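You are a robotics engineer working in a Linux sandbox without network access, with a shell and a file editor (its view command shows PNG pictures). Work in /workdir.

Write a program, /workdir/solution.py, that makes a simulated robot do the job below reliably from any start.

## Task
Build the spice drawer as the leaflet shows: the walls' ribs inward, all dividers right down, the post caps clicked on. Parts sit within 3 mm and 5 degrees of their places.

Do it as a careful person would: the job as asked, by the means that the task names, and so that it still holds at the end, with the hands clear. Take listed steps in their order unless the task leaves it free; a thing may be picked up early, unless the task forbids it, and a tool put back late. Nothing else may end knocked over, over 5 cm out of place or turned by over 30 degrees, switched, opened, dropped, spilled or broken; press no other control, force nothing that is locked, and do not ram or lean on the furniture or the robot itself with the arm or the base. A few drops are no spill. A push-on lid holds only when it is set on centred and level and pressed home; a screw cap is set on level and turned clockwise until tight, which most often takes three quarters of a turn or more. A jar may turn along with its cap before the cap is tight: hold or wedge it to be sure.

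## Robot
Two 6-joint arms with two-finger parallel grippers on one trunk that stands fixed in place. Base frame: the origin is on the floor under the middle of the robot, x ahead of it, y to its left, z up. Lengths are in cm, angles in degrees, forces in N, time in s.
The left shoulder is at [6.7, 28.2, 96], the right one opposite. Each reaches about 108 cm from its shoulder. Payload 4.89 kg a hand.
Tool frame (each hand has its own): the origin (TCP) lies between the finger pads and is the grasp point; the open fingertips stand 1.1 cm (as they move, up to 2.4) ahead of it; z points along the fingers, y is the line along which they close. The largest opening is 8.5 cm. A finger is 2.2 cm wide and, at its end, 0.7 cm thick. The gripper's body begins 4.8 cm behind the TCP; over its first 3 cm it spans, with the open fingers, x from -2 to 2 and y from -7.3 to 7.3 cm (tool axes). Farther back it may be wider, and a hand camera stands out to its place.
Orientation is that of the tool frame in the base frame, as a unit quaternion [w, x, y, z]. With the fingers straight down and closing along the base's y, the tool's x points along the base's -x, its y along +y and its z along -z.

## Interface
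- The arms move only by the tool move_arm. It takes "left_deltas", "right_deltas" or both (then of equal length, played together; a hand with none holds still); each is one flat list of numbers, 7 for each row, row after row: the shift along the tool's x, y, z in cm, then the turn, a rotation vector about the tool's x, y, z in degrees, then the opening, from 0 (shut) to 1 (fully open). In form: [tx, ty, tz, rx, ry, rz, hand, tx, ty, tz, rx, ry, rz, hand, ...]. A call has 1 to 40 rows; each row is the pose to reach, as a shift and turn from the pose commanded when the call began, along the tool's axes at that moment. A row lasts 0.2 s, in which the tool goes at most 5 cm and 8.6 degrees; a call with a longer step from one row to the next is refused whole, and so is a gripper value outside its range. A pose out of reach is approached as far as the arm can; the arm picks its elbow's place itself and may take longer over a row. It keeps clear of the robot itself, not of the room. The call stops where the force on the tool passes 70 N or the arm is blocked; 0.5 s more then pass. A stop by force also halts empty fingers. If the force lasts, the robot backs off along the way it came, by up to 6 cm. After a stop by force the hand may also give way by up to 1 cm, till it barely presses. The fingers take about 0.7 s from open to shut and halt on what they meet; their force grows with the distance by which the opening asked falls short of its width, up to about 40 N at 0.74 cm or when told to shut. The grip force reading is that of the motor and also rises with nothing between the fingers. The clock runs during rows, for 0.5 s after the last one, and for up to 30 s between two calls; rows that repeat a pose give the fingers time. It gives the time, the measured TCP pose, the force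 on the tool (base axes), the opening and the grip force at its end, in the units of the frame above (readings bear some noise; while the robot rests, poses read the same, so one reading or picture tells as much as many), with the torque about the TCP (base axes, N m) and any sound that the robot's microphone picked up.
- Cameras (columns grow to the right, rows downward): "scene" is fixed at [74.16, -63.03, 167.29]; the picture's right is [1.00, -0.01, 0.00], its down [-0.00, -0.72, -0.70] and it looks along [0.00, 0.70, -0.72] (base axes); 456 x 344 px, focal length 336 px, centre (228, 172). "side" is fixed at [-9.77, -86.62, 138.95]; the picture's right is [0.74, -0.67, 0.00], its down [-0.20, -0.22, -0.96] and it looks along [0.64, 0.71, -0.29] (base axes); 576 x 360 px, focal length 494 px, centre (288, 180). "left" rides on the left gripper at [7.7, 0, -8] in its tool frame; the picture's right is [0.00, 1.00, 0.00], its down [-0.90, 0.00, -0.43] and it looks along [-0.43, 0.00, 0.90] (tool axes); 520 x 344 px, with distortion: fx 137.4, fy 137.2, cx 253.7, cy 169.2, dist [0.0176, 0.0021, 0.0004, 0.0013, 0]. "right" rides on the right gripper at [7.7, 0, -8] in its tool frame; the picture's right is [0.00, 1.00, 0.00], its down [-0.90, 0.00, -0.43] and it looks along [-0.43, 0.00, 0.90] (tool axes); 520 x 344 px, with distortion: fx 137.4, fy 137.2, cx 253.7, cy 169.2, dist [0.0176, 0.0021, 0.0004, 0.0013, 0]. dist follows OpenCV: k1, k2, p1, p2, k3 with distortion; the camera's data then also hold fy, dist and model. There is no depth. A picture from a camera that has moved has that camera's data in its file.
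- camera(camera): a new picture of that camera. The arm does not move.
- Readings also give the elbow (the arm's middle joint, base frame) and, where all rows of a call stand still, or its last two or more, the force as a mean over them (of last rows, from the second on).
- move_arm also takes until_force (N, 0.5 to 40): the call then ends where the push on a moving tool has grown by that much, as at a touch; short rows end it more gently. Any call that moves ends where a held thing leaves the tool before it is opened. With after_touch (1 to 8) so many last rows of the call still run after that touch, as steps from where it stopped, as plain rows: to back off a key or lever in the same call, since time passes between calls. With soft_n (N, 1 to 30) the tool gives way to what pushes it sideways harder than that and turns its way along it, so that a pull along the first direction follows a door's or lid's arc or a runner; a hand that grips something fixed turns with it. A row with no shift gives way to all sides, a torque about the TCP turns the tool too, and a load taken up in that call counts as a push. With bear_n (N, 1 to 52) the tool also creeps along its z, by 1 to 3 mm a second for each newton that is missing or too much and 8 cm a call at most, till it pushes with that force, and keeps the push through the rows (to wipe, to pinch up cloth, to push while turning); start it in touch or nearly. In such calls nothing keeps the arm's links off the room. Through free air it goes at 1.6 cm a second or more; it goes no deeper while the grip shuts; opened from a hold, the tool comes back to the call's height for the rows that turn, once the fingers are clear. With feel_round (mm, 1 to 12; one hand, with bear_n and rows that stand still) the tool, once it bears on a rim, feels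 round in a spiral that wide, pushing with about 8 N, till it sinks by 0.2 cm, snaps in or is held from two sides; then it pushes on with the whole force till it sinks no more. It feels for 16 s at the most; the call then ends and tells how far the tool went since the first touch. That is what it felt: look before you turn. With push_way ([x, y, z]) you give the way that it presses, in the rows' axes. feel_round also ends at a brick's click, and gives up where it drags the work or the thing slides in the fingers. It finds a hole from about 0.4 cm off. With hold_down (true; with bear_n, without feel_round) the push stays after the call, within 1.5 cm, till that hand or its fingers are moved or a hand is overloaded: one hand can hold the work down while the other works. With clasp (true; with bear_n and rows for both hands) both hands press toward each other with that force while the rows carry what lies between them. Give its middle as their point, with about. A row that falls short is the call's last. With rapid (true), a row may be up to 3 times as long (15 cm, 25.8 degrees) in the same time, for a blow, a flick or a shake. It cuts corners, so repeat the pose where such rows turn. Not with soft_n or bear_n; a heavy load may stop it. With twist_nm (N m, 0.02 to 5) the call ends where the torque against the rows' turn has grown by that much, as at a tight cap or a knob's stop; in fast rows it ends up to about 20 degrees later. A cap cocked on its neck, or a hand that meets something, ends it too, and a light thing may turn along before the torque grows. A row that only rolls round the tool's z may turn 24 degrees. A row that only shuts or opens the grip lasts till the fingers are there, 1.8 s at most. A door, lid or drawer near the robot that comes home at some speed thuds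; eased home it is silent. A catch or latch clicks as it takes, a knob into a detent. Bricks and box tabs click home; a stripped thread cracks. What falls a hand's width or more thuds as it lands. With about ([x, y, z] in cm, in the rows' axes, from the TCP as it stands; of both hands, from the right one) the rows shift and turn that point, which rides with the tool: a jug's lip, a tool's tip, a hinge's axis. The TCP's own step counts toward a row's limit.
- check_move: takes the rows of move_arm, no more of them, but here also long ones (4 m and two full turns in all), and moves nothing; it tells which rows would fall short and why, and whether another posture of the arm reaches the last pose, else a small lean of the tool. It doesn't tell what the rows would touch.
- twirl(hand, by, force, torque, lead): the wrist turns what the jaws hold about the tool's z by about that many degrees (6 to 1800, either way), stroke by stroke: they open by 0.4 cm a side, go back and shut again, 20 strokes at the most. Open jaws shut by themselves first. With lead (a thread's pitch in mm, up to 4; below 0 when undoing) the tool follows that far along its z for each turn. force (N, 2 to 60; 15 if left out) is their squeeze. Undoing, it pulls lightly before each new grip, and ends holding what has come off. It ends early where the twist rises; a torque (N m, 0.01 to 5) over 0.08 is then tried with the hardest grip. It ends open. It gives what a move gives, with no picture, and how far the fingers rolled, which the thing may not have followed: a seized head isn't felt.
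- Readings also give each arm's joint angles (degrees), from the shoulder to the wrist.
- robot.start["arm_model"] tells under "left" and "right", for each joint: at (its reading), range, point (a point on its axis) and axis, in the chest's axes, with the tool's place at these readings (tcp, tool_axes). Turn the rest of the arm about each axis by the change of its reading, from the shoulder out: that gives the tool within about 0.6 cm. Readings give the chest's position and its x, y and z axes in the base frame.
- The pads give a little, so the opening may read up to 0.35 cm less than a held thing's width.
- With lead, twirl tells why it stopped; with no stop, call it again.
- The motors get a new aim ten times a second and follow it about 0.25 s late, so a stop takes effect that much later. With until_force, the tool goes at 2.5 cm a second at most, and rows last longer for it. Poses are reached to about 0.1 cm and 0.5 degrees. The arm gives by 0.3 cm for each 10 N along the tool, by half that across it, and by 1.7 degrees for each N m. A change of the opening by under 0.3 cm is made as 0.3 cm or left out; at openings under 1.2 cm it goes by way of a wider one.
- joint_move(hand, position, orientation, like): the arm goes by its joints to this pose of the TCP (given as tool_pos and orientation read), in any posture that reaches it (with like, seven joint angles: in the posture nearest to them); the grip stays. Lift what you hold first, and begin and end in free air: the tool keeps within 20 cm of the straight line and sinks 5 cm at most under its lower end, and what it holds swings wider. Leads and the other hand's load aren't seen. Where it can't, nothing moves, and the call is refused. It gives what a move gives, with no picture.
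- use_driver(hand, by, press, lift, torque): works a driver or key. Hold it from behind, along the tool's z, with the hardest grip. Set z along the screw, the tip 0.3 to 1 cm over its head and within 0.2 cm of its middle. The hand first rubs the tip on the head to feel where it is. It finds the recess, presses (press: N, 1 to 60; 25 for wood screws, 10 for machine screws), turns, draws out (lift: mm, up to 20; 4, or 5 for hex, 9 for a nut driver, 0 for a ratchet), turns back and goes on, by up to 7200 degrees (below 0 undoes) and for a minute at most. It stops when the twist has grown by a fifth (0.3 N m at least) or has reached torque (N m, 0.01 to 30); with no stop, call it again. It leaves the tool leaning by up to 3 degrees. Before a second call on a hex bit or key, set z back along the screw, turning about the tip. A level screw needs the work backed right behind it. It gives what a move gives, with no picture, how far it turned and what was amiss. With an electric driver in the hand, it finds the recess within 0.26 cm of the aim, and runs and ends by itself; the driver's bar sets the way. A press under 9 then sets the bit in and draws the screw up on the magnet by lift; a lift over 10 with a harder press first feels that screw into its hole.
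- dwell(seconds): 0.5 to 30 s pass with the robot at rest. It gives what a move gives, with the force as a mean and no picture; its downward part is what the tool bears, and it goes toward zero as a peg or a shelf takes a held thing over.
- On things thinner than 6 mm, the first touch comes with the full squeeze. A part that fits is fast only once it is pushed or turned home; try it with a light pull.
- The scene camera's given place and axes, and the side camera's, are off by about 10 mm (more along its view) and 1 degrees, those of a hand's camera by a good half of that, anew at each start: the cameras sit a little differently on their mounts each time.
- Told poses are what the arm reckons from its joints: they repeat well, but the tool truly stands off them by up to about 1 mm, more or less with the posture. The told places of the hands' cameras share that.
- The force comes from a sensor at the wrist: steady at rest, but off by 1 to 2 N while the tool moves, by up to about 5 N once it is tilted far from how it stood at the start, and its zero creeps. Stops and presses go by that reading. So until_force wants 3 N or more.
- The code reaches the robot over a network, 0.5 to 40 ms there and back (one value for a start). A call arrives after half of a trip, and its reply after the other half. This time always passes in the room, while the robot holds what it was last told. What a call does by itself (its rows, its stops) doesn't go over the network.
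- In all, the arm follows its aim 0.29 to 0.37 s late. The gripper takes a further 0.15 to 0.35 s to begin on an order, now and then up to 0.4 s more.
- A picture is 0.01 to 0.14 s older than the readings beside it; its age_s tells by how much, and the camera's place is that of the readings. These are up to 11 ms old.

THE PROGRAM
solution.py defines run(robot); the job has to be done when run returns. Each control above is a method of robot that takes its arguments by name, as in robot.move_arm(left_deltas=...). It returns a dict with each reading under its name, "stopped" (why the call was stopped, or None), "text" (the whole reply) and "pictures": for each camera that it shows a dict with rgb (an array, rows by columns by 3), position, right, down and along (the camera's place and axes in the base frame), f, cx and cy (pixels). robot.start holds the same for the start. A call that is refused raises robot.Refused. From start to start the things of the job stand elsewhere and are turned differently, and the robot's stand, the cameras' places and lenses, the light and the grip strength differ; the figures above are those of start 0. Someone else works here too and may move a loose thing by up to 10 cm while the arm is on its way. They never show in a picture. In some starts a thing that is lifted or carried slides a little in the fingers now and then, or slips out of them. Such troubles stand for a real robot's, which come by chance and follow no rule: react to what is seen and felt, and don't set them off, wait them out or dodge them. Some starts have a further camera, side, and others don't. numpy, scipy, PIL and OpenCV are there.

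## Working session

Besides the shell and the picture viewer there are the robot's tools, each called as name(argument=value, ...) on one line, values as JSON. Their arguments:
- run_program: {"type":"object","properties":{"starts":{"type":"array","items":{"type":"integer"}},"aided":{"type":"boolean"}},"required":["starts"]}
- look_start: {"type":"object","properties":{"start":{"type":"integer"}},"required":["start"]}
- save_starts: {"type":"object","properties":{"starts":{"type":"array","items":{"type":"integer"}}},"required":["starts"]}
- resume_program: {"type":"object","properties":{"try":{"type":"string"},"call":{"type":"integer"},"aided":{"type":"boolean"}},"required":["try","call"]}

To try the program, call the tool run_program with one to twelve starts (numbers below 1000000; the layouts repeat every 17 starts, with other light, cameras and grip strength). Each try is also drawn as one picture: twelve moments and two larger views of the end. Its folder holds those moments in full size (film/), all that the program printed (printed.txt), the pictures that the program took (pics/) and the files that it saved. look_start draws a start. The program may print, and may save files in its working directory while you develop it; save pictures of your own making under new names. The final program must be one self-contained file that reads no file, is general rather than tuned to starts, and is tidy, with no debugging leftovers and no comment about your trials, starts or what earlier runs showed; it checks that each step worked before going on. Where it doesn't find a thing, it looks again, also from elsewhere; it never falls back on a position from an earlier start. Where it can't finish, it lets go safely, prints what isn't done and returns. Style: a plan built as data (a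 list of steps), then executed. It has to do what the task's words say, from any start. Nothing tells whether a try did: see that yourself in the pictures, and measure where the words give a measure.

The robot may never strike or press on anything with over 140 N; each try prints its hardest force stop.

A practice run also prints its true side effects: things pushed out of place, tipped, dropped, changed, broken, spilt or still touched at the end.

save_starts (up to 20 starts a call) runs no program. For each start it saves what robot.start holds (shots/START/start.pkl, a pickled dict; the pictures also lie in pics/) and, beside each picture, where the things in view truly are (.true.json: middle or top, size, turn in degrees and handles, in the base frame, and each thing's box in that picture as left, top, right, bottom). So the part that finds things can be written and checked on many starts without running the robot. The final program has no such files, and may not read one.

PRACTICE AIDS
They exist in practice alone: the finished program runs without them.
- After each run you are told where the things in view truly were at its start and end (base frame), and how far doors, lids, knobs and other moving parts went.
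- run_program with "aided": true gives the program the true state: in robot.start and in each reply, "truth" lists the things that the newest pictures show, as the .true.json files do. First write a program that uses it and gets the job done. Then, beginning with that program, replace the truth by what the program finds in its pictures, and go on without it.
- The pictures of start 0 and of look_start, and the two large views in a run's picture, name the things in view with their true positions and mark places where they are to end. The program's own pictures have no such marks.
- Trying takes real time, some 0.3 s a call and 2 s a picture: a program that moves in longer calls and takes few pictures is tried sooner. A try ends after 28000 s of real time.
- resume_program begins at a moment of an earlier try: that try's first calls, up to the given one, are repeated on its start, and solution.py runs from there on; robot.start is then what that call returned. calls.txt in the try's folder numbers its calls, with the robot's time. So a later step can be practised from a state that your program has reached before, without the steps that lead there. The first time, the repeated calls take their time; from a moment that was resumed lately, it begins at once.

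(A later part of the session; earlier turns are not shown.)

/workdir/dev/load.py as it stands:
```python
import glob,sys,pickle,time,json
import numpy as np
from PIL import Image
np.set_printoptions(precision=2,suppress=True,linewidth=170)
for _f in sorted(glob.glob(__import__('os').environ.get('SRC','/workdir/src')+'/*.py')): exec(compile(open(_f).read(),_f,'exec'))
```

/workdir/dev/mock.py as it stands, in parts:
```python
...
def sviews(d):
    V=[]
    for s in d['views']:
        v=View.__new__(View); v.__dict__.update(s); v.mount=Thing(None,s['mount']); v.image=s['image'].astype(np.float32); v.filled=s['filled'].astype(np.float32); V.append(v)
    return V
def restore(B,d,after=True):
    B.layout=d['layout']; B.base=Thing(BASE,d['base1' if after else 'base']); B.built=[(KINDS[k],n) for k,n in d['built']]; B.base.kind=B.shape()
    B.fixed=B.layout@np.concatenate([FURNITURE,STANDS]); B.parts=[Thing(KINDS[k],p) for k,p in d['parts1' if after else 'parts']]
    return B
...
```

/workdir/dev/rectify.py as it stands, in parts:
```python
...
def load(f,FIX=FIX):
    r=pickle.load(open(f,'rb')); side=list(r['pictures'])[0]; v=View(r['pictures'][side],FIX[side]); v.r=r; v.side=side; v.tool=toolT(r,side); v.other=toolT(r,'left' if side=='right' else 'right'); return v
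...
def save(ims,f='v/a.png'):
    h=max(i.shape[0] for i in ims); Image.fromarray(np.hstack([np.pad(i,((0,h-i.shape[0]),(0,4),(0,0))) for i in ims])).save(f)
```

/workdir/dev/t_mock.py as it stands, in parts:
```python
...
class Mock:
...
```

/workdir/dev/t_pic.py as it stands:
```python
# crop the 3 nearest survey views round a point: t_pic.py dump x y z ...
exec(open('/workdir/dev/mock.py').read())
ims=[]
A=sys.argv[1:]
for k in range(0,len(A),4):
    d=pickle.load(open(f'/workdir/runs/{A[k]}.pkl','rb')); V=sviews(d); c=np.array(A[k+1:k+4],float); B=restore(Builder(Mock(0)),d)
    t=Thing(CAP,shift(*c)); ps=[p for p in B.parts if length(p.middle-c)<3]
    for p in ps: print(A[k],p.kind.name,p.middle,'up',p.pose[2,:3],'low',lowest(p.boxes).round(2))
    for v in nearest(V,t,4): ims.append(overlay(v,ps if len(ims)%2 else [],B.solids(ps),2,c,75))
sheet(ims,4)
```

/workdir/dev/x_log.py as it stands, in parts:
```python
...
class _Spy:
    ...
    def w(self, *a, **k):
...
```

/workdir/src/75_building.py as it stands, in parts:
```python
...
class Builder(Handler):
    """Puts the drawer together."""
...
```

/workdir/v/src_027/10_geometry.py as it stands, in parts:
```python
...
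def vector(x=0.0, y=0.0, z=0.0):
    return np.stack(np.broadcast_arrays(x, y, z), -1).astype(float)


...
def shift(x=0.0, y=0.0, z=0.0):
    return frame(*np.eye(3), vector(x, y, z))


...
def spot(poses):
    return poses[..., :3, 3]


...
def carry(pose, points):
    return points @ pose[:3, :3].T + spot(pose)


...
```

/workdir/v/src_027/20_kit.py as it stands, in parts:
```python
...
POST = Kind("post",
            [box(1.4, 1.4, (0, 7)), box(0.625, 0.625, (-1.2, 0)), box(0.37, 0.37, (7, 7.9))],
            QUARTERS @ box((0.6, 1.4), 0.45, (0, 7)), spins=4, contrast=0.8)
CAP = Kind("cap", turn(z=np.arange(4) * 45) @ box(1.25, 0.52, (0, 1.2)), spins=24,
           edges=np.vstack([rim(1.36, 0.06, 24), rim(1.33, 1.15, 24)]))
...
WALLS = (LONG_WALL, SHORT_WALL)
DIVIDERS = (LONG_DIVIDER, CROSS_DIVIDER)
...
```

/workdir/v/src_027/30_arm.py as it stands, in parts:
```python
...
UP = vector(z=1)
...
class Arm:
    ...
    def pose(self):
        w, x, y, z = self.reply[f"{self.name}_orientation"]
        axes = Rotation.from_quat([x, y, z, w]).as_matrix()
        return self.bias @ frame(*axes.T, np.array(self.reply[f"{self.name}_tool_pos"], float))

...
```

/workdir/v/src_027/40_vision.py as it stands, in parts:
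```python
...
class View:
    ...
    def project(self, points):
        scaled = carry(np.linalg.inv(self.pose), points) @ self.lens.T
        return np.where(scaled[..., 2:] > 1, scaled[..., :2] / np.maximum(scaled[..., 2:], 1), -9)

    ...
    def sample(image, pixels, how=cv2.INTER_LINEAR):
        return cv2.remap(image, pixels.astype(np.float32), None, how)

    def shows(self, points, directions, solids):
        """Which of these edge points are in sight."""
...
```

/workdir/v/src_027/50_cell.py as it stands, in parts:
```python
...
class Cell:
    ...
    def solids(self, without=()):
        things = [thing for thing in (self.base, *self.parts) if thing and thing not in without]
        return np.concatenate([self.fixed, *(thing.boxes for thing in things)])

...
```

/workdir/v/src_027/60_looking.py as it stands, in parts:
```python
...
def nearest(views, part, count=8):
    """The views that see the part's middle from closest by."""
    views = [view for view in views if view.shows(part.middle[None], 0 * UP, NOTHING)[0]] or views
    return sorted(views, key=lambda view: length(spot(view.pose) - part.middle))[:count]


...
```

```bash
cd /workdir; export OMP_NUM_THREADS=1 OPENBLAS_NUM_THREADS=1; cat > dev/t_col.py <<'EOF'
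exec(open('/workdir/dev/mock.py').read())
np.set_printoptions(precision=2,suppress=True,linewidth=220)
seen=set(); rows=[]
for r in sorted(glob.glob('/workdir/runs/*_start*')):
    fs=sorted(glob.glob(r+'/s00[45]*.pkl')); st=r.split('start')[1]
    if not fs or st in seen: continue
    try:
        d=pickle.load(open(fs[0],'rb')); V=sviews(d); B=restore(Builder(Mock(0)),d)
    except Exception as e: continue
    if d['built']: continue
    seen.add(st)
    keys={}
    for v in V: keys.setdefault(v.mount.pose.tobytes(),[]).append(v)
    g=carry(B.base.pose,vector(*np.meshgrid(np.linspace(-10,10,9),np.linspace(-13,13,9)),0).reshape(-1,3))
    for side,own in zip('LR',keys.values()):
        cs=[]
        for v in own:
            s=v.shows(g,0*UP,B.solids([B.base]))
            if s.sum()>10: cs.append(v.sample(v.image,v.project(g[s])[None])[0])
        allc=np.concatenate(cs); w=np.median(allc,0); per=np.array([np.median(c,0) for c in cs])
        out=[]
        for grp,ks in (('post',[POST]),('cap',[CAP]),('wall',WALLS),('div',DIVIDERS)):
            raw=[];bal=[];br=[]
            for p in B.parts:
                if p.kind not in ks: continue
                kind=p.kind
                crown = shift(x=np.linspace(-0.3, 0.3, 5) * kind.length, z=kind.height - 0.2)
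                pts = spot(p.pose @ (shift(z=np.arange(2, 7)) if kind is POST else crown))
                for v in nearest(V,p):
                    if v not in own: continue
                    c=v.sample(v.image,v.project(pts)[None])[0][v.shows(pts,0*UP,B.solids([p]))]
                    b=c*w[1]/w
                    raw+=list((c[:,0]-c[:,2])/(c[:,0]+c[:,2]+20)); bal+=list((b[:,0]-b[:,2])/(b[:,0]+b[:,2]+20)); br+=list(c[:,0]+c[:,2])
            q=25 if grp=='post' else 50
            out.append(f"{grp} {np.percentile(raw,q):5.2f}>{np.percentile(bal,q):5.2f} {np.median(br):3.0f}" if len(raw)>5 else f"{grp} {'-':15s}")
        print(st.ljust(4),side,w.round().astype(int),f"{(w[0]-w[2])/(w[0]+w[2]):5.2f} sat{(allc[:,0]>252).mean():.1f} g{per[:,1].min():.0f}-{per[:,1].max():.0f}",*out,flush=True)
EOF
python dev/t_col.py > /tmp/col.txt; wc -l /tmp/col.txt; sed 's/\[ */[/' /tmp/col.txt | sort -k6,6g | awk 'NR<=14 || NR>=85'
```

```text
124 /tmp/col.txt
117  L [206 232 247] -0.09 sat0.0 g212-254 post -0.09>-0.01 170 cap -0.11>-0.04 102 wall -0.14>-0.07 117 div  0.13> 0.21 231
102  L [204 225 237] -0.07 sat0.0 g206-253 post -0.07>-0.00 145 cap -0.09>-0.02  81 wall -0.13>-0.07 113 div  0.16> 0.23 208
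120  R [210 223 238] -0.06 sat0.0 g199-242 post -0.08>-0.02 448 cap -0.08>-0.03 107 wall -0.12>-0.06 149 div  0.15> 0.21 287
9    L [207 223 234] -0.06 sat0.0 g188-244 post -0.08>-0.02 145 cap -0.08>-0.02  99 wall -0.13>-0.07 118 div  0.16> 0.21 218
117  R [193 206 214] -0.05 sat0.0 g191-228 post -0.07>-0.02 290 cap -0.06>-0.02  87 wall -0.10>-0.06 131 div  0.17> 0.21 266
121  R [182 190 197] -0.04 sat0.0 g175-203 post  0.00> 0.04 140 cap -0.05>-0.02  81 wall -0.10>-0.06 114 div  0.18> 0.21 234
107  L [237 247 251] -0.03 sat0.0 g232-254 post -0.01> 0.02 165 cap -0.05>-0.03  92 wall -0.09>-0.06 128 div  0.18> 0.21 254
111  R [241 254 254] -0.03 sat0.0 g235-255 post -0.01> 0.02 205 cap -0.06>-0.03 121 wall -0.09>-0.07 145 div  0.17> 0.20 310
134  R [195 200 209] -0.03 sat0.0 g180-222 post -0.05>-0.02 261 cap -0.04>-0.02  89 wall -0.09>-0.06 135 div  0.18> 0.21 274
141  L [217 228 231] -0.03 sat0.0 g207-248 post -0.01> 0.02 133 cap -0.05>-0.02  82 wall -0.09>-0.06 117 div  0.20> 0.23 207
142  R [200 206 212] -0.03 sat0.0 g198-250 post -0.01> 0.02 141 cap -0.04>-0.01 112 wall -0.08>-0.05 125 div  0.19> 0.21 272
147  R [211 222 224] -0.03 sat0.0 g187-251 post -0.02> 0.01 168 cap -0.06>-0.03  97 wall -0.10>-0.07 127 div  0.18> 0.20 274
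3    R [217 221 229] -0.03 sat0.0 g193-238 post -0.05>-0.02 442 cap -0.05>-0.02  99 wall -0.08>-0.06 126 div  0.18> 0.21 279
8    L [209 212 221] -0.03 sat0.0 g190-226 post  0.01> 0.03 122 cap -0.04>-0.01  78 wall -0.08>-0.05 109 div  0.20> 0.23 211
12   R [242 240 233]  0.02 sat0.3 g226-254 post  0.00>-0.02 466 cap  0.02> 0.00 117 wall -0.02>-0.04 168 div  0.23> 0.22 332
125  R [218 215 208]  0.02 sat0.0 g196-233 post  0.02>-0.00 155 cap  0.01>-0.01 102 wall -0.04>-0.06 127 div  0.23> 0.21 275
127  R [216 215 206]  0.02 sat0.1 g204-255 post  0.01>-0.01 164 cap  0.01>-0.01 105 wall -0.04>-0.06 133 div  0.23> 0.21 290
129  L [194 194 187]  0.02 sat0.0 g176-213 post -0.00>-0.02 121 cap  0.00>-0.02  81 wall -0.05>-0.07 105 div  0.24> 0.22 197
132  L [227 225 218]  0.02 sat0.1 g212-237 post  0.00>-0.01 153 cap -0.00>-0.02  84 wall -0.04>-0.06 106 div  0.23> 0.22 214
138  L [231 224 221]  0.02 sat0.1 g199-242 post  0.06> 0.04 119 cap  0.01>-0.01  86 wall -0.04>-0.05 112 div  0.25> 0.23 209
145  L [217 214 208]  0.02 sat0.1 g178-254 post  0.00>-0.02 161 cap  0.01>-0.01  96 wall -0.04>-0.06 118 div  0.25> 0.23 200
145  R [204 201 195]  0.02 sat0.0 g187-223 post  0.06> 0.04 149 cap  0.01>-0.01  97 wall -0.03>-0.05 132 div  0.23> 0.21 275
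146  R [226 217 215]  0.02 sat0.1 g193-243 post  0.03> 0.01 169 cap  0.01>-0.01  98 wall -0.03>-0.05 144 div  0.23> 0.21 289
147  L [235 230 225]  0.02 sat0.3 g213-255 post  0.05> 0.03 117 cap  0.00>-0.02  98 wall -0.04>-0.06 126 div  0.24> 0.22 234
105  L [240 237 228]  0.03 sat0.2 g209-251 post  0.00>-0.02 155 cap  0.02>-0.00 105 wall -0.03>-0.05 122 div  0.26> 0.24 222
105  R [244 240 229]  0.03 sat0.2 g220-255 post  0.00>-0.03 496 cap  0.04> 0.01 116 wall -0.00>-0.03 149 div  0.25> 0.22 322
110  L [208 204 197]  0.03 sat0.0 g176-221 post  0.02>-0.01 111 cap  0.02>-0.01  74 wall -0.03>-0.05 108 div  0.25> 0.23 202
110  R [222 217 211]  0.03 sat0.0 g187-234 post  0.01>-0.01 184 cap  0.02> 0.00 106 wall -0.03>-0.06 142 div  0.24> 0.21 296
112  R [245 238 229]  0.03 sat0.3 g225-248 post  0.05> 0.02 195 cap  0.03> 0.01 114 wall -0.01>-0.04 166 div  0.25> 0.22 326
116  L [219 209 208]  0.03 sat0.0 g205-233 post  0.01>-0.02 228 cap  0.02>-0.01  95 wall -0.03>-0.05 122 div  0.25> 0.23 229
118  L [252 246 235]  0.03 sat0.5 g228-254 post  0.04> 0.01 174 cap  0.04> 0.01 107 wall -0.01>-0.04 135 div  0.27> 0.24 237
119  R [187 181 177]  0.03 sat0.0 g160-200 post  0.08> 0.06 125 cap  0.01>-0.01  80 wall -0.03>-0.05 105 div  0.23> 0.21 230
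123  L [235 228 221]  0.03 sat0.1 g210-244 post  0.07> 0.04 137 cap  0.03> 0.00  91 wall -0.01>-0.04 114 div  0.25> 0.23 219
123  R [245 238 230]  0.03 sat0.3 g218-254 post  0.00>-0.03 392 cap  0.02>-0.00 101 wall -0.02>-0.05 154 div  0.24> 0.21 324
125  L [239 230 223]  0.03 sat0.2 g203-254 post  0.04> 0.01 158 cap  0.03>-0.00 100 wall -0.02>-0.05 110 div  0.25> 0.22 230
139  L [211 205 200]  0.03 sat0.0 g187-229 post  0.00>-0.02 134 cap  0.01>-0.01  92 wall -0.03>-0.05 105 div  0.25> 0.23 188
139  R [233 229 221]  0.03 sat0.1 g206-254 post  0.00>-0.03 439 cap  0.01>-0.01 109 wall -0.03>-0.05 145 div  0.23> 0.21 304
144  L [235 227 222]  0.03 sat0.2 g191-244 post  0.06> 0.04 141 cap  0.02>-0.00  96 wall -0.02>-0.04 112 div  0.25> 0.23 220
144  R [236 224 220]  0.03 sat0.2 g215-254 post  0.05> 0.02 210 cap  0.03>-0.00 113 wall -0.01>-0.04 164 div  0.25> 0.21 332
16   R [242 239 227]  0.03 sat0.3 g199-255 post  0.05> 0.03 167 cap  0.02>-0.01 108 wall -0.02>-0.05 154 div  0.24> 0.21 322
4    R [229 222 216]  0.03 sat0.0 g208-237 post  0.01>-0.02 370 cap  0.02>-0.01  95 wall -0.03>-0.05 136 div  0.23> 0.21 298
101  L [252 242 234]  0.04 sat0.5 g227-251 post  0.07> 0.04 149 cap  0.03> 0.00  96 wall -0.01>-0.04 110 div  0.27> 0.23 233
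132  R [229 224 213]  0.04 sat0.2 g214-255 post  0.06> 0.03 195 cap  0.02>-0.01  96 wall -0.02>-0.05 135 div  0.24> 0.21 288
133  R [232 221 214]  0.04 sat0.2 g188-254 post  0.03>-0.01 249 cap  0.04> 0.00  99 wall -0.01>-0.05 153 div  0.25> 0.22 306
112  L [247 234 225]  0.05 sat0.3 g207-252 post  0.06> 0.01 151 cap  0.05> 0.01  99 wall  0.01>-0.03 124 div  0.28> 0.24 239
143  R [234 225 213]  0.05 sat0.1 g212-244 post  0.09> 0.05 165 cap  0.06> 0.02 106 wall  0.01>-0.03 134 div  0.27> 0.22 306
7    R [180 172 164]  0.05 sat0.0 g161-203 post  0.08> 0.04 132 cap  0.06> 0.03  77 wall  0.02>-0.02 104 div  0.27> 0.22 238
114  L [250 238 223]  0.06 sat0.4 g211-254 post  0.06> 0.01 192 cap  0.06> 0.01 108 wall  0.01>-0.04 129 div  0.28> 0.24 243
118  R [191 182 168]  0.06 sat0.0 g167-195 post  0.07> 0.01 144 cap  0.04>-0.01  80 wall -0.01>-0.06 120 div  0.26> 0.21 253
13   L [235 222 210]  0.06 sat0.2 g193-255 post  0.04>-0.01 138 cap  0.05> 0.00  82 wall  0.00>-0.04 102 div  0.28> 0.23 219
114  R [236 226 207]  0.07 sat0.1 g205-244 post  0.03>-0.03 385 cap  0.07> 0.01  98 wall  0.02>-0.04 132 div  0.27> 0.22 285
143  L [253 233 221]  0.07 sat0.5 g209-255 post  0.03>-0.04 398 cap  0.07> 0.01  98 wall  0.03>-0.03 127 div  0.30> 0.24 238
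149  L [232 215 201]  0.07 sat0.1 g197-228 post  0.06>-0.01 155 cap  0.05>-0.00  60 wall  0.01>-0.05 108 div  0.29> 0.23 206
149  R [254 197 165]  0.21 sat0.6 g182-208 post -               cap  0.22> 0.04  94 wall -               div  0.40> 0.21 302
```

save_starts(starts=[149,137,150,2000,2001,2002,2003,2004,2005,2006,2007,2008,2009,2010,2011,2012,2013,2014,2015,2016])

```text
shots/149: start.pkl, pics/000_scene.true.json, pics/000_right.true.json, pics/000_left.true.json, pics/000_side.true.json
shots/137: start.pkl, pics/000_scene.true.json, pics/000_right.true.json, pics/000_left.true.json, pics/000_side.true.json
shots/150: start.pkl, pics/000_scene.true.json, pics/000_right.true.json, pics/000_left.true.json, pics/000_side.true.json
shots/2000: start.pkl, pics/000_scene.true.json, pics/000_right.true.json, pics/000_left.true.json, pics/000_side.true.json
shots/2001: start.pkl, pics/000_scene.true.json, pics/000_right.true.json, pics/000_left.true.json, pics/000_side.true.json
shots/2002: start.pkl, pics/000_scene.true.json, pics/000_right.true.json, pics/000_left.true.json, pics/000_side.true.json
shots/2003: start.pkl, pics/000_scene.true.json, pics/000_right.true.json, pics/000_left.true.json, pics/000_side.true.json
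shots/2004: start.pkl, pics/000_scene.true.json, pics/000_right.true.json, pics/000_left.true.json, pics/000_side.true.json
shots/2005: start.pkl, pics/000_scene.true.json, pics/000_right.true.json, pics/000_left.true.json, pics/000_side.true.json
shots/2006: start.pkl, pics/000_scene.true.json, pics/000_right.true.json, pics/000_left.true.json, pics/000_side.true.json
shots/2007: start.pkl, pics/000_scene.true.json, pics/000_right.true.json, pics/000_left.true.json, pics/000_side.true.json
shots/2008: start.pkl, pics/000_scene.true.json, pics/000_right.true.json, pics/000_left.true.json, pics/000_side.true.json
shots/2009: start.pkl, pics/000_scene.true.json, pics/000_right.true.json, pics/000_left.true.json, pics/000_side.true.json
shots/2010: start.pkl, pics/000_scene.true.json, pics/000_right.true.json, pics/000_left.true.json, pics/000_side.true.json
shots/2011: start.pkl, pics/000_scene.true.json, pics/000_right.true.json, pics/000_left.true.json, pics/000_side.true.json
shots/2012: start.pkl, pics/000_scene.true.json, pics/000_right.true.json, pics/000_left.true.json, pics/000_side.true.json
shots/2013: start.pkl, pics/000_scene.true.json, pics/000_right.true.json, pics/000_left.true.json, pics/000_side.true.json
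shots/2014: start.pkl, pics/000_scene.true.json, pics/000_right.true.json, pics/000_left.true.json, pics/000_side.true.json
shots/2015: start.pkl, pics/000_scene.true.json, pics/000_right.true.json, pics/000_left.true.json, pics/000_side.true.json
shots/2016: start.pkl, pics/000_scene.true.json, pics/000_right.true.json, pics/000_left.true.json, pics/000_side.true.json
```

```bash
cd /workdir; export OMP_NUM_THREADS=1; ls shots/149/pics; cat shots/149/pics/000_right.json; python - <<'EOF'
from PIL import Image, ImageDraw
import glob
S=[149,137,150]+list(range(2000,2017))
W,H=260,172
im=Image.new('RGB',(W*6,H*7))
k=0
for s in S:
    for c in ('left','right'):
        a=Image.open(f'shots/{s}/pics/000_{c}.png').convert('RGB').resize((W,H)); ImageDraw.Draw(a).text((3,3),f'{s}{c[0]}',fill=(255,255,0)); im.paste(a,((k%6)*W,(k//6)*H)); k+=1
im.save('v/a.png')
EOF
```

```text
000_left.json
000_left.png
000_left.true.json
000_right.json
000_right.png
000_right.true.json
000_scene.json
000_scene.png
000_scene.true.json
000_side.json
000_side.png
000_side.true.json
{"position": [38.98, -8.69, 128.01], "right": [0.0013, 1.0, 0.0009], "down": [0.9027, -0.0015, 0.4304], "along": [0.4304, 0.0002, -0.9027], "f": 137.4, "cx": 253.7, "cy": 169.2, "fy": 137.2, "dist": [0.0176, 0.0021, 0.0004, 0.0013, 0], "model": "radial", "age_s": 0.015}
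```

View /workdir/v/a.png

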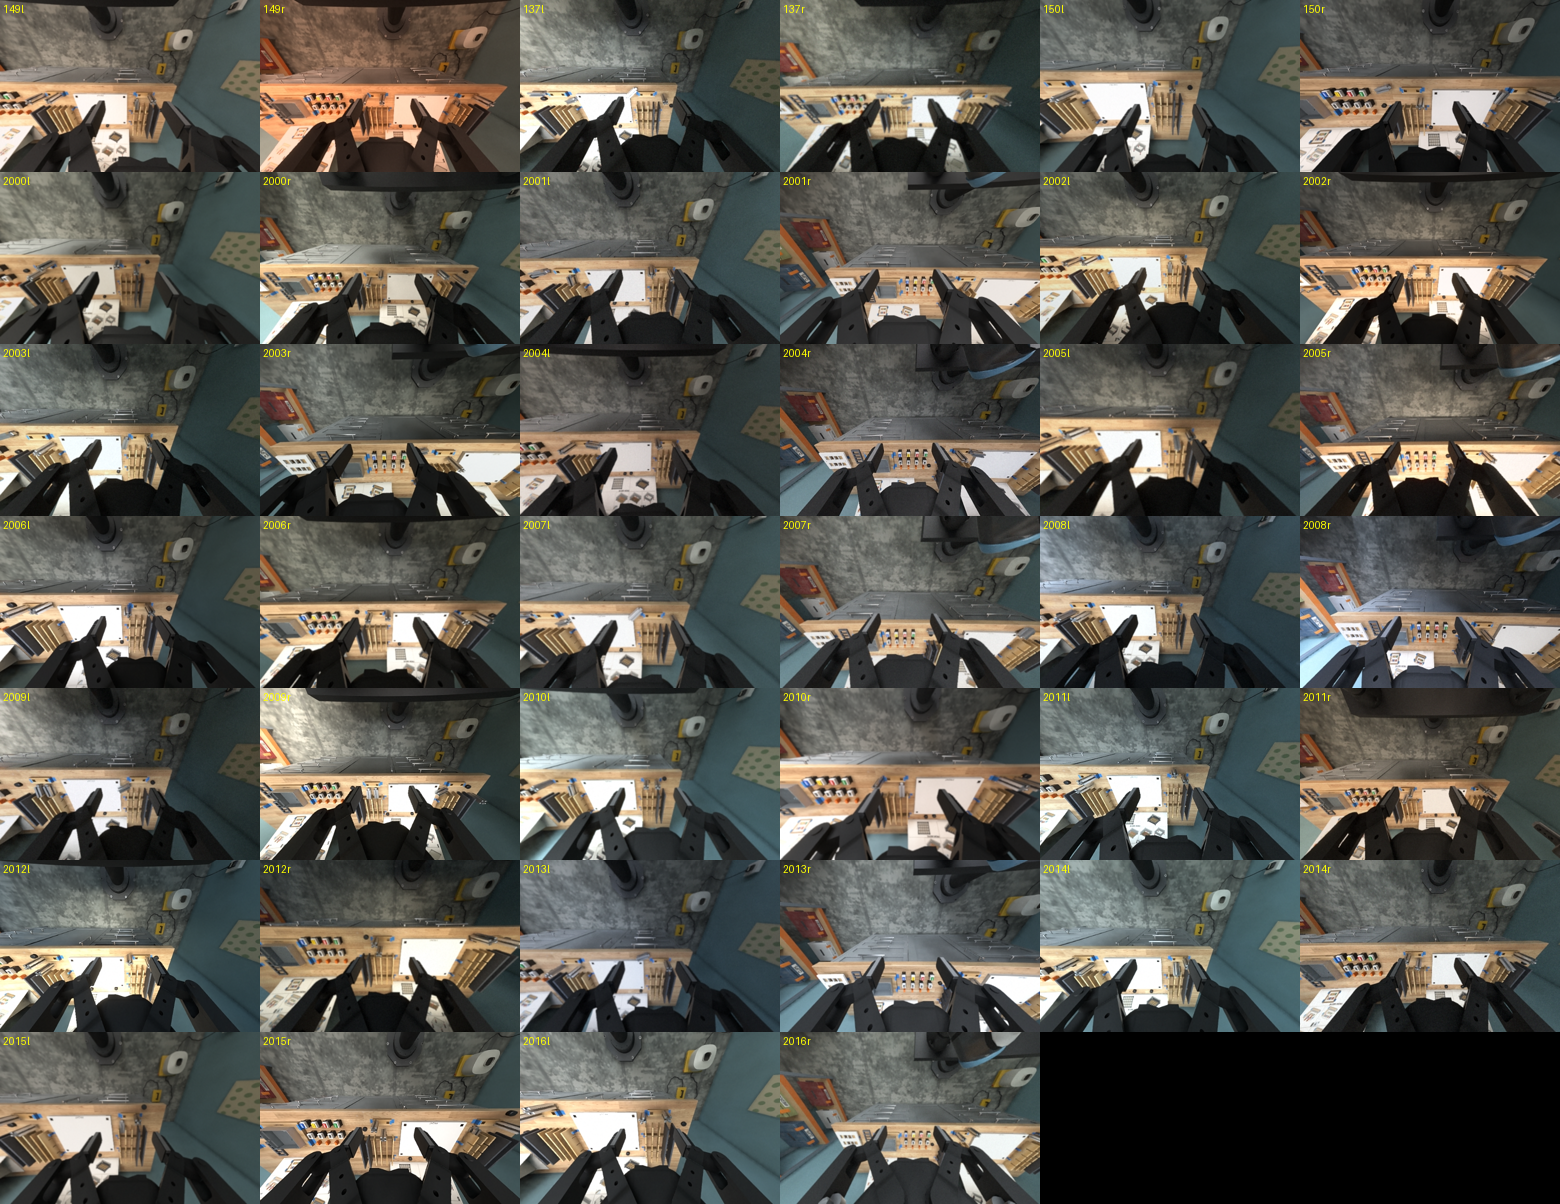

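save_starts(starts=[2017,2018,2019,2020,2021,2022,2023,2024,2025,2026,2027,2028,2029,2030,2031,2032,2033,2034,2035,2036])

```text
shots/2017: start.pkl, pics/000_scene.true.json, pics/000_right.true.json, pics/000_left.true.json, pics/000_side.true.json
shots/2018: start.pkl, pics/000_scene.true.json, pics/000_right.true.json, pics/000_left.true.json, pics/000_side.true.json
shots/2019: start.pkl, pics/000_scene.true.json, pics/000_right.true.json, pics/000_left.true.json, pics/000_side.true.json
shots/2020: start.pkl, pics/000_scene.true.json, pics/000_right.true.json, pics/000_left.true.json, pics/000_side.true.json
shots/2021: start.pkl, pics/000_scene.true.json, pics/000_right.true.json, pics/000_left.true.json, pics/000_side.true.json
shots/2022: start.pkl, pics/000_scene.true.json, pics/000_right.true.json, pics/000_left.true.json, pics/000_side.true.json
shots/2023: start.pkl, pics/000_scene.true.json, pics/000_right.true.json, pics/000_left.true.json, pics/000_side.true.json
shots/2024: start.pkl, pics/000_scene.true.json, pics/000_right.true.json, pics/000_left.true.json, pics/000_side.true.json
shots/2025: start.pkl, pics/000_scene.true.json, pics/000_right.true.json, pics/000_left.true.json, pics/000_side.true.json
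shots/2026: start.pkl, pics/000_scene.true.json, pics/000_right.true.json, pics/000_left.true.json, pics/000_side.true.json
shots/2027: start.pkl, pics/000_scene.true.json, pics/000_right.true.json, pics/000_left.true.json, pics/000_side.true.json
shots/2028: start.pkl, pics/000_scene.true.json, pics/000_right.true.json, pics/000_left.true.json, pics/000_side.true.json
shots/2029: start.pkl, pics/000_scene.true.json, pics/000_right.true.json, pics/000_left.true.json, pics/000_side.true.json
shots/2030: start.pkl, pics/000_scene.true.json, pics/000_right.true.json, pics/000_left.true.json, pics/000_side.true.json
shots/2031: start.pkl, pics/000_scene.true.json, pics/000_right.true.json, pics/000_left.true.json, pics/000_side.true.json
shots/2032: start.pkl, pics/000_scene.true.json, pics/000_right.true.json, pics/000_left.true.json, pics/000_side.true.json
shots/2033: start.pkl, pics/000_scene.true.json, pics/000_right.true.json, pics/000_left.true.json, pics/000_side.true.json
shots/2034: start.pkl, pics/000_scene.true.json, pics/000_right.true.json, pics/000_left.true.json, pics/000_side.true.json
shots/2035: start.pkl, pics/000_scene.true.json, pics/000_right.true.json, pics/000_left.true.json, pics/000_side.true.json
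shots/2036: start.pkl, pics/000_scene.true.json, pics/000_right.true.json, pics/000_left.true.json, pics/000_side.true.json
```

save_starts(starts=[2037,2038,2039,2040,2041,2042,2043,2044,2045,2046,2047,2048,2049,2050,2051,2052,2053,2054,2055,2056])

```text
shots/2037: start.pkl, pics/000_scene.true.json, pics/000_right.true.json, pics/000_left.true.json, pics/000_side.true.json
shots/2038: start.pkl, pics/000_scene.true.json, pics/000_right.true.json, pics/000_left.true.json, pics/000_side.true.json
shots/2039: start.pkl, pics/000_scene.true.json, pics/000_right.true.json, pics/000_left.true.json, pics/000_side.true.json
shots/2040: start.pkl, pics/000_scene.true.json, pics/000_right.true.json, pics/000_left.true.json, pics/000_side.true.json
shots/2041: start.pkl, pics/000_scene.true.json, pics/000_right.true.json, pics/000_left.true.json, pics/000_side.true.json
shots/2042: start.pkl, pics/000_scene.true.json, pics/000_right.true.json, pics/000_left.true.json, pics/000_side.true.json
shots/2043: start.pkl, pics/000_scene.true.json, pics/000_right.true.json, pics/000_left.true.json, pics/000_side.true.json
shots/2044: start.pkl, pics/000_scene.true.json, pics/000_right.true.json, pics/000_left.true.json, pics/000_side.true.json
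shots/2045: start.pkl, pics/000_scene.true.json, pics/000_right.true.json, pics/000_left.true.json, pics/000_side.true.json
shots/2046: start.pkl, pics/000_scene.true.json, pics/000_right.true.json, pics/000_left.true.json, pics/000_side.true.json
shots/2047: start.pkl, pics/000_scene.true.json, pics/000_right.true.json, pics/000_left.true.json, pics/000_side.true.json
shots/2048: start.pkl, pics/000_scene.true.json, pics/000_right.true.json, pics/000_left.true.json, pics/000_side.true.json
shots/2049: start.pkl, pics/000_scene.true.json, pics/000_right.true.json, pics/000_left.true.json, pics/000_side.true.json
shots/2050: start.pkl, pics/000_scene.true.json, pics/000_right.true.json, pics/000_left.true.json, pics/000_side.true.json
shots/2051: start.pkl, pics/000_scene.true.json, pics/000_right.true.json, pics/000_left.true.json, pics/000_side.true.json
shots/2052: start.pkl, pics/000_scene.true.json, pics/000_right.true.json, pics/000_left.true.json, pics/000_side.true.json
shots/2053: start.pkl, pics/000_scene.true.json, pics/000_right.true.json, pics/000_left.true.json, pics/000_side.true.json
shots/2054: start.pkl, pics/000_scene.true.json, pics/000_right.true.json, pics/000_left.true.json, pics/000_side.true.json
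shots/2055: start.pkl, pics/000_scene.true.json, pics/000_right.true.json, pics/000_left.true.json, pics/000_side.true.json
shots/2056: start.pkl, pics/000_scene.true.json, pics/000_right.true.json, pics/000_left.true.json, pics/000_side.true.json
```

save_starts(starts=[2057,2058,2059,2060,2061,2062,2063,2064,2065,2066,2067,2068,2069,2070,2071,2072,2073,2074,2075,2076])

```text
shots/2057: start.pkl, pics/000_scene.true.json, pics/000_right.true.json, pics/000_left.true.json, pics/000_side.true.json
shots/2058: start.pkl, pics/000_scene.true.json, pics/000_right.true.json, pics/000_left.true.json, pics/000_side.true.json
shots/2059: start.pkl, pics/000_scene.true.json, pics/000_right.true.json, pics/000_left.true.json, pics/000_side.true.json
shots/2060: start.pkl, pics/000_scene.true.json, pics/000_right.true.json, pics/000_left.true.json, pics/000_side.true.json
shots/2061: start.pkl, pics/000_scene.true.json, pics/000_right.true.json, pics/000_left.true.json, pics/000_side.true.json
shots/2062: start.pkl, pics/000_scene.true.json, pics/000_right.true.json, pics/000_left.true.json, pics/000_side.true.json
shots/2063: start.pkl, pics/000_scene.true.json, pics/000_right.true.json, pics/000_left.true.json, pics/000_side.true.json
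shots/2064: start.pkl, pics/000_scene.true.json, pics/000_right.true.json, pics/000_left.true.json, pics/000_side.true.json
shots/2065: start.pkl, pics/000_scene.true.json, pics/000_right.true.json, pics/000_left.true.json, pics/000_side.true.json
shots/2066: start.pkl, pics/000_scene.true.json, pics/000_right.true.json, pics/000_left.true.json, pics/000_side.true.json
shots/2067: start.pkl, pics/000_scene.true.json, pics/000_right.true.json, pics/000_left.true.json, pics/000_side.true.json
shots/2068: start.pkl, pics/000_scene.true.json, pics/000_right.true.json, pics/000_left.true.json, pics/000_side.true.json
shots/2069: start.pkl, pics/000_scene.true.json, pics/000_right.true.json, pics/000_left.true.json, pics/000_side.true.json
shots/2070: start.pkl, pics/000_scene.true.json, pics/000_right.true.json, pics/000_left.true.json, pics/000_side.true.json
shots/2071: start.pkl, pics/000_scene.true.json, pics/000_right.true.json, pics/000_left.true.json, pics/000_side.true.json
shots/2072: start.pkl, pics/000_scene.true.json, pics/000_right.true.json, pics/000_left.true.json, pics/000_side.true.json
shots/2073: start.pkl, pics/000_scene.true.json, pics/000_right.true.json, pics/000_left.true.json, pics/000_side.true.json
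shots/2074: start.pkl, pics/000_scene.true.json, pics/000_right.true.json, pics/000_left.true.json, pics/000_side.true.json
shots/2075: start.pkl, pics/000_scene.true.json, pics/000_right.true.json, pics/000_left.true.json, pics/000_side.true.json
shots/2076: start.pkl, pics/000_scene.true.json, pics/000_right.true.json, pics/000_left.true.json, pics/000_side.true.json
```

save_starts(starts=[2077,2078,2079,2080,2081,2082,2083,2084,2085,2086,2087,2088,2089,2090,2091,2092,2093,2094,2095,2096])

```text
shots/2077: start.pkl, pics/000_scene.true.json, pics/000_right.true.json, pics/000_left.true.json, pics/000_side.true.json
shots/2078: start.pkl, pics/000_scene.true.json, pics/000_right.true.json, pics/000_left.true.json, pics/000_side.true.json
shots/2079: start.pkl, pics/000_scene.true.json, pics/000_right.true.json, pics/000_left.true.json, pics/000_side.true.json
shots/2080: start.pkl, pics/000_scene.true.json, pics/000_right.true.json, pics/000_left.true.json, pics/000_side.true.json
shots/2081: start.pkl, pics/000_scene.true.json, pics/000_right.true.json, pics/000_left.true.json, pics/000_side.true.json
shots/2082: start.pkl, pics/000_scene.true.json, pics/000_right.true.json, pics/000_left.true.json, pics/000_side.true.json
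shots/2083: start.pkl, pics/000_scene.true.json, pics/000_right.true.json, pics/000_left.true.json, pics/000_side.true.json
shots/2084: start.pkl, pics/000_scene.true.json, pics/000_right.true.json, pics/000_left.true.json, pics/000_side.true.json
shots/2085: start.pkl, pics/000_scene.true.json, pics/000_right.true.json, pics/000_left.true.json, pics/000_side.true.json
shots/2086: start.pkl, pics/000_scene.true.json, pics/000_right.true.json, pics/000_left.true.json, pics/000_side.true.json
shots/2087: start.pkl, pics/000_scene.true.json, pics/000_right.true.json, pics/000_left.true.json, pics/000_side.true.json
shots/2088: start.pkl, pics/000_scene.true.json, pics/000_right.true.json, pics/000_left.true.json, pics/000_side.true.json
shots/2089: start.pkl, pics/000_scene.true.json, pics/000_right.true.json, pics/000_left.true.json, pics/000_side.true.json
shots/2090: start.pkl, pics/000_scene.true.json, pics/000_right.true.json, pics/000_left.true.json, pics/000_side.true.json
shots/2091: start.pkl, pics/000_scene.true.json, pics/000_right.true.json, pics/000_left.true.json, pics/000_side.true.json
shots/2092: start.pkl, pics/000_scene.true.json, pics/000_right.true.json, pics/000_left.true.json, pics/000_side.true.json
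shots/2093: start.pkl, pics/000_scene.true.json, pics/000_right.true.json, pics/000_left.true.json, pics/000_side.true.json
shots/2094: start.pkl, pics/000_scene.true.json, pics/000_right.true.json, pics/000_left.true.json, pics/000_side.true.json
shots/2095: start.pkl, pics/000_scene.true.json, pics/000_right.true.json, pics/000_left.true.json, pics/000_side.true.json
shots/2096: start.pkl, pics/000_scene.true.json, pics/000_right.true.json, pics/000_left.true.json, pics/000_side.true.json
```

save_starts(starts=[2097,2098,2099,2100,2101,2102,2103,2104,2105,2106,2107,2108,2109,2110,2111,2112,2113,2114,2115,2116])

```text
shots/2097: start.pkl, pics/000_scene.true.json, pics/000_right.true.json, pics/000_left.true.json, pics/000_side.true.json
shots/2098: start.pkl, pics/000_scene.true.json, pics/000_right.true.json, pics/000_left.true.json, pics/000_side.true.json
shots/2099: start.pkl, pics/000_scene.true.json, pics/000_right.true.json, pics/000_left.true.json, pics/000_side.true.json
shots/2100: start.pkl, pics/000_scene.true.json, pics/000_right.true.json, pics/000_left.true.json, pics/000_side.true.json
shots/2101: start.pkl, pics/000_scene.true.json, pics/000_right.true.json, pics/000_left.true.json, pics/000_side.true.json
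shots/2102: start.pkl, pics/000_scene.true.json, pics/000_right.true.json, pics/000_left.true.json, pics/000_side.true.json
shots/2103: start.pkl, pics/000_scene.true.json, pics/000_right.true.json, pics/000_left.true.json, pics/000_side.true.json
shots/2104: start.pkl, pics/000_scene.true.json, pics/000_right.true.json, pics/000_left.true.json, pics/000_side.true.json
shots/2105: start.pkl, pics/000_scene.true.json, pics/000_right.true.json, pics/000_left.true.json, pics/000_side.true.json
shots/2106: start.pkl, pics/000_scene.true.json, pics/000_right.true.json, pics/000_left.true.json, pics/000_side.true.json
shots/2107: start.pkl, pics/000_scene.true.json, pics/000_right.true.json, pics/000_left.true.json, pics/000_side.true.json
shots/2108: start.pkl, pics/000_scene.true.json, pics/000_right.true.json, pics/000_left.true.json, pics/000_side.true.json
shots/2109: start.pkl, pics/000_scene.true.json, pics/000_right.true.json, pics/000_left.true.json, pics/000_side.true.json
shots/2110: start.pkl, pics/000_scene.true.json, pics/000_right.true.json, pics/000_left.true.json, pics/000_side.true.json
shots/2111: start.pkl, pics/000_scene.true.json, pics/000_right.true.json, pics/000_left.true.json, pics/000_side.true.json
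shots/2112: start.pkl, pics/000_scene.true.json, pics/000_right.true.json, pics/000_left.true.json, pics/000_side.true.json
shots/2113: start.pkl, pics/000_scene.true.json, pics/000_right.true.json, pics/000_left.true.json, pics/000_side.true.json
shots/2114: start.pkl, pics/000_scene.true.json, pics/000_right.true.json, pics/000_left.true.json, pics/000_side.true.json
shots/2115: start.pkl, pics/000_scene.true.json, pics/000_right.true.json, pics/000_left.true.json, pics/000_side.true.json
shots/2116: start.pkl, pics/000_scene.true.json, pics/000_right.true.json, pics/000_left.true.json, pics/000_side.true.json
```

save_starts(starts=[2117,2118,2119,2120,2121,2122,2123,2124,2125,2126,2127,2128,2129,2130,2131,2132,2133,2134,2135,2136])

```text
shots/2117: start.pkl, pics/000_scene.true.json, pics/000_right.true.json, pics/000_left.true.json, pics/000_side.true.json
shots/2118: start.pkl, pics/000_scene.true.json, pics/000_right.true.json, pics/000_left.true.json, pics/000_side.true.json
shots/2119: start.pkl, pics/000_scene.true.json, pics/000_right.true.json, pics/000_left.true.json, pics/000_side.true.json
shots/2120: start.pkl, pics/000_scene.true.json, pics/000_right.true.json, pics/000_left.true.json, pics/000_side.true.json
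shots/2121: start.pkl, pics/000_scene.true.json, pics/000_right.true.json, pics/000_left.true.json, pics/000_side.true.json
shots/2122: start.pkl, pics/000_scene.true.json, pics/000_right.true.json, pics/000_left.true.json, pics/000_side.true.json
shots/2123: start.pkl, pics/000_scene.true.json, pics/000_right.true.json, pics/000_left.true.json, pics/000_side.true.json
shots/2124: start.pkl, pics/000_scene.true.json, pics/000_right.true.json, pics/000_left.true.json, pics/000_side.true.json
shots/2125: start.pkl, pics/000_scene.true.json, pics/000_right.true.json, pics/000_left.true.json, pics/000_side.true.json
shots/2126: start.pkl, pics/000_scene.true.json, pics/000_right.true.json, pics/000_left.true.json, pics/000_side.true.json
shots/2127: start.pkl, pics/000_scene.true.json, pics/000_right.true.json, pics/000_left.true.json, pics/000_side.true.json
shots/2128: start.pkl, pics/000_scene.true.json, pics/000_right.true.json, pics/000_left.true.json, pics/000_side.true.json
shots/2129: start.pkl, pics/000_scene.true.json, pics/000_right.true.json, pics/000_left.true.json, pics/000_side.true.json
shots/2130: start.pkl, pics/000_scene.true.json, pics/000_right.true.json, pics/000_left.true.json, pics/000_side.true.json
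shots/2131: start.pkl, pics/000_scene.true.json, pics/000_right.true.json, pics/000_left.true.json, pics/000_side.true.json
shots/2132: start.pkl, pics/000_scene.true.json, pics/000_right.true.json, pics/000_left.true.json, pics/000_side.true.json
shots/2133: start.pkl, pics/000_scene.true.json, pics/000_right.true.json, pics/000_left.true.json, pics/000_side.true.json
shots/2134: start.pkl, pics/000_scene.true.json, pics/000_right.true.json, pics/000_left.true.json, pics/000_side.true.json
shots/2135: start.pkl, pics/000_scene.true.json, pics/000_right.true.json, pics/000_left.true.json, pics/000_side.true.json
shots/2136: start.pkl, pics/000_scene.true.json, pics/000_right.true.json, pics/000_left.true.json, pics/000_side.true.json
```

```bash
cd /workdir; export OMP_NUM_THREADS=1; cat > dev/t_cam.py <<'EOF'
import numpy as np, cv2, glob, json, os
rows=[]
for f in sorted(glob.glob('/workdir/shots/*/pics/000_[lr]*t.png')):
    a=cv2.imread(f)[...,::-1].astype(np.float32); g=a.mean(-1); n=f.split('/')[3]+f.split('_')[-1][0]
    fl=a[30:110,180:340].reshape(-1,3).mean(0)
    cast=(fl[0]-fl[2])/(fl[0]+fl[2]); green=(2*fl[1]-fl[0]-fl[2])/(2*fl[1]+fl[0]+fl[2])
    def grad(x): return np.hypot(*np.gradient(x))
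    g1=grad(cv2.GaussianBlur(g,(0,0),.5)); g2=grad(cv2.GaussianBlur(g,(0,0),2))
    sharp=np.percentile(g1,99.5)/np.percentile(g2,99.5)
    steps=np.linalg.norm(a[2:]-a[:-2],axis=-1)/2
    hp=g-cv2.GaussianBlur(g,(0,0),1.5); grain=np.percentile(abs(hp),30)
    j=json.load(open(f[:-3]+'json'))
    rows.append((n,cast,green,sharp,np.percentile(steps,30),grain,np.percentile(g,98),(g>250).mean(),np.percentile(g,3),j['f']))
names=['cast','green','sharp','steps','grain','bright','sat','black','f']
A=np.array([r[1:] for r in rows]); N=[r[0] for r in rows]; print(len(N))
for k,nm in enumerate(names):
    o=np.argsort(A[:,k]); print(nm,'med %.2f'%np.median(A[:,k]),'| low',*[f'{N[i]}:{A[i,k]:.2f}' for i in o[:6]],'| high',*[f'{N[i]}:{A[i,k]:.2f}' for i in o[::-1][:6]])
print([ (N[i],A[i].round(2).tolist()) for i in range(len(N)) if N[i][:-1] in ('137','150')])
EOF
python dev/t_cam.py
```

```text
326
cast med 0.02 | low 2107l:-0.14 2078r:-0.07 2063r:-0.06 2046r:-0.06 2067l:-0.06 9l:-0.06 | high 149r:0.25 2029l:0.12 2129l:0.11 2011r:0.11 2134l:0.11 2088l:0.11
green med 0.02 | low 149r:-0.03 2112r:-0.00 2008r:0.00 2044r:0.00 2038r:0.00 2019r:0.00 | high 2071l:0.05 2107l:0.05 2036r:0.04 2102l:0.04 2134r:0.04 2059r:0.04
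sharp med 2.07 | low 2078r:1.59 2045l:1.59 2046r:1.60 2118r:1.60 2065l:1.61 2005l:1.61 | high 2128l:2.62 2054r:2.60 2072l:2.58 2015r:2.54 2011l:2.53 2040l:2.51
steps med 1.50 | low 2021l:0.71 2000l:0.87 2012l:0.87 2006l:0.87 2120l:0.87 2119l:0.87 | high 2103r:2.55 2123r:2.50 2088r:2.35 2064r:2.35 2052r:2.35 2027r:2.35
grain med 0.79 | low 2021l:0.42 2126l:0.44 2017l:0.45 2036l:0.45 2053l:0.46 2059l:0.46 | high 2103r:1.42 2123r:1.40 2116r:1.33 2052r:1.32 2064r:1.31 2088r:1.31
bright med 248.17 | low 2038l:162.33 2134l:171.00 2107r:173.00 2067l:183.33 7r:184.67 2070r:199.33 | high 9l:255.00 2006l:255.00 2016l:255.00 2114r:255.00 2072l:255.00 16l:255.00
sat med 0.02 | low 2000l:0.00 2002l:0.00 2001r:0.00 2001l:0.00 2003r:0.00 2011r:0.00 | high 2050r:0.06 13r:0.06 2114r:0.06 2069l:0.06 2067r:0.05 2020l:0.05
black med 16.50 | low 7r:5.67 2107r:6.00 2067l:6.00 2134l:6.00 2066l:6.67 2087l:7.00 | high 2027r:38.00 13r:36.67 2048r:34.00 2098r:32.00 2132r:31.67 2111r:31.00
f med 137.40 | low 0l:137.40 0r:137.40 1l:137.40 1r:137.40 10l:137.40 10r:137.40 | high 9r:137.40 9l:137.40 8r:137.40 8l:137.40 7r:137.40 7l:137.40
[('137l', [0.01, 0.02, 2.11, 1.8, 1.0, 254.33, 0.03, 13.33, 137.4]), ('137r', [0.01, 0.03, 1.62, 2.12, 1.1, 235.67, 0.0, 14.67, 137.4]), ('150l', [0.02, 0.02, 2.02, 1.12, 0.58, 252.33, 0.04, 18.33, 137.4]), ('150r', [0.02, 0.01, 2.09, 1.22, 0.65, 225.33, 0.0, 11.0, 137.4])]
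```

```bash
cd /workdir; grep -n "!!\|STOP\|recover\|drag\|hand_over" runs/029_start150/log.txt | cut -c1-200 | head -40; python - <<'EOF'
import pickle,numpy as np
for f in ('s0046','s0086','s0143','s0268'):
    d=pickle.load(open(f'/workdir/runs/029_start149/{f}.pkl','rb'))
    print(f,[(t['name'],t['centre']) for t in (d['truth'] or []) if 'cap' in t['name']])
EOF
```

```text
47:[ 205.4 c101]    STOP stopped in row 6 (right hand): the held thing left the tool; the commanded pose is now the measured one [[69.12, -20.52, 113.74]]
48:[ 205.4 c101]    !! Lost a post slipped out of the right hand
49:[ 205.4 c101] recover
117:[ 475.2 c235]  drag post@[ 69.62 -23.78  92.42]
s0046 [('post cap', [77.1, 54.6, 91.6])]
s0086 [('post cap', [68.5, -32.7, 91.6])]
s0143 [('post cap', [77.1, 54.6, 91.6])]
s0268 [('post cap', [77.1, 54.6, 91.6])]
```

```bash
cd /workdir; export OMP_NUM_THREADS=1; cat /tmp/ed.py; sed -n 95,105p runs/029_start149/calls.txt | cut -c1-220; python dev/t_pic.py 029_start149/s0086 94.4 14 91.5 029_start149/s0143 94.4 14 91.5 029_start149/s0350 94.4 14 91.5; ls runs/029_start149/pics | sed -n 60,80p
```

```text
def sub(f,a,b):
    s=open(f).read(); assert s.count(a)==1,(f,a,s.count(a)); open(f,'w').write(s.replace(a,b))
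def span(f,a,b,new):
    s=open(f).read(); assert s.count(a)==1,(f,a); i=s.index(a); j=s.index(b,i+1) if b else len(s); open(f,'w').write(s[:i]+new+s[j:])
95 205.0 s move_arm
96 206.9 s move_arm
97 208.9 s move_arm
98 211.9 s move_arm
99 215.4 s move_arm
100 219.5 s move_arm
101 221.6 s move_arm
102 224.8 s move_arm
103 224.8 s camera
104 227.0 s move_arm
105 227.0 s camera
029_start149/s0086 cap [94.42 13.94 91.6 ] up [-0. -0.  1.] low 91.0
066_left.png
068_left.json
068_left.png
070_left.json
070_left.png
073_left.json
073_left.png
075_left.json
075_left.png
078_left.json
078_left.png
082_right.json
082_right.png
084_right.json
084_right.png
086_right.json
086_right.png
088_right.json
088_right.png
091_right.json
091_right.png
```

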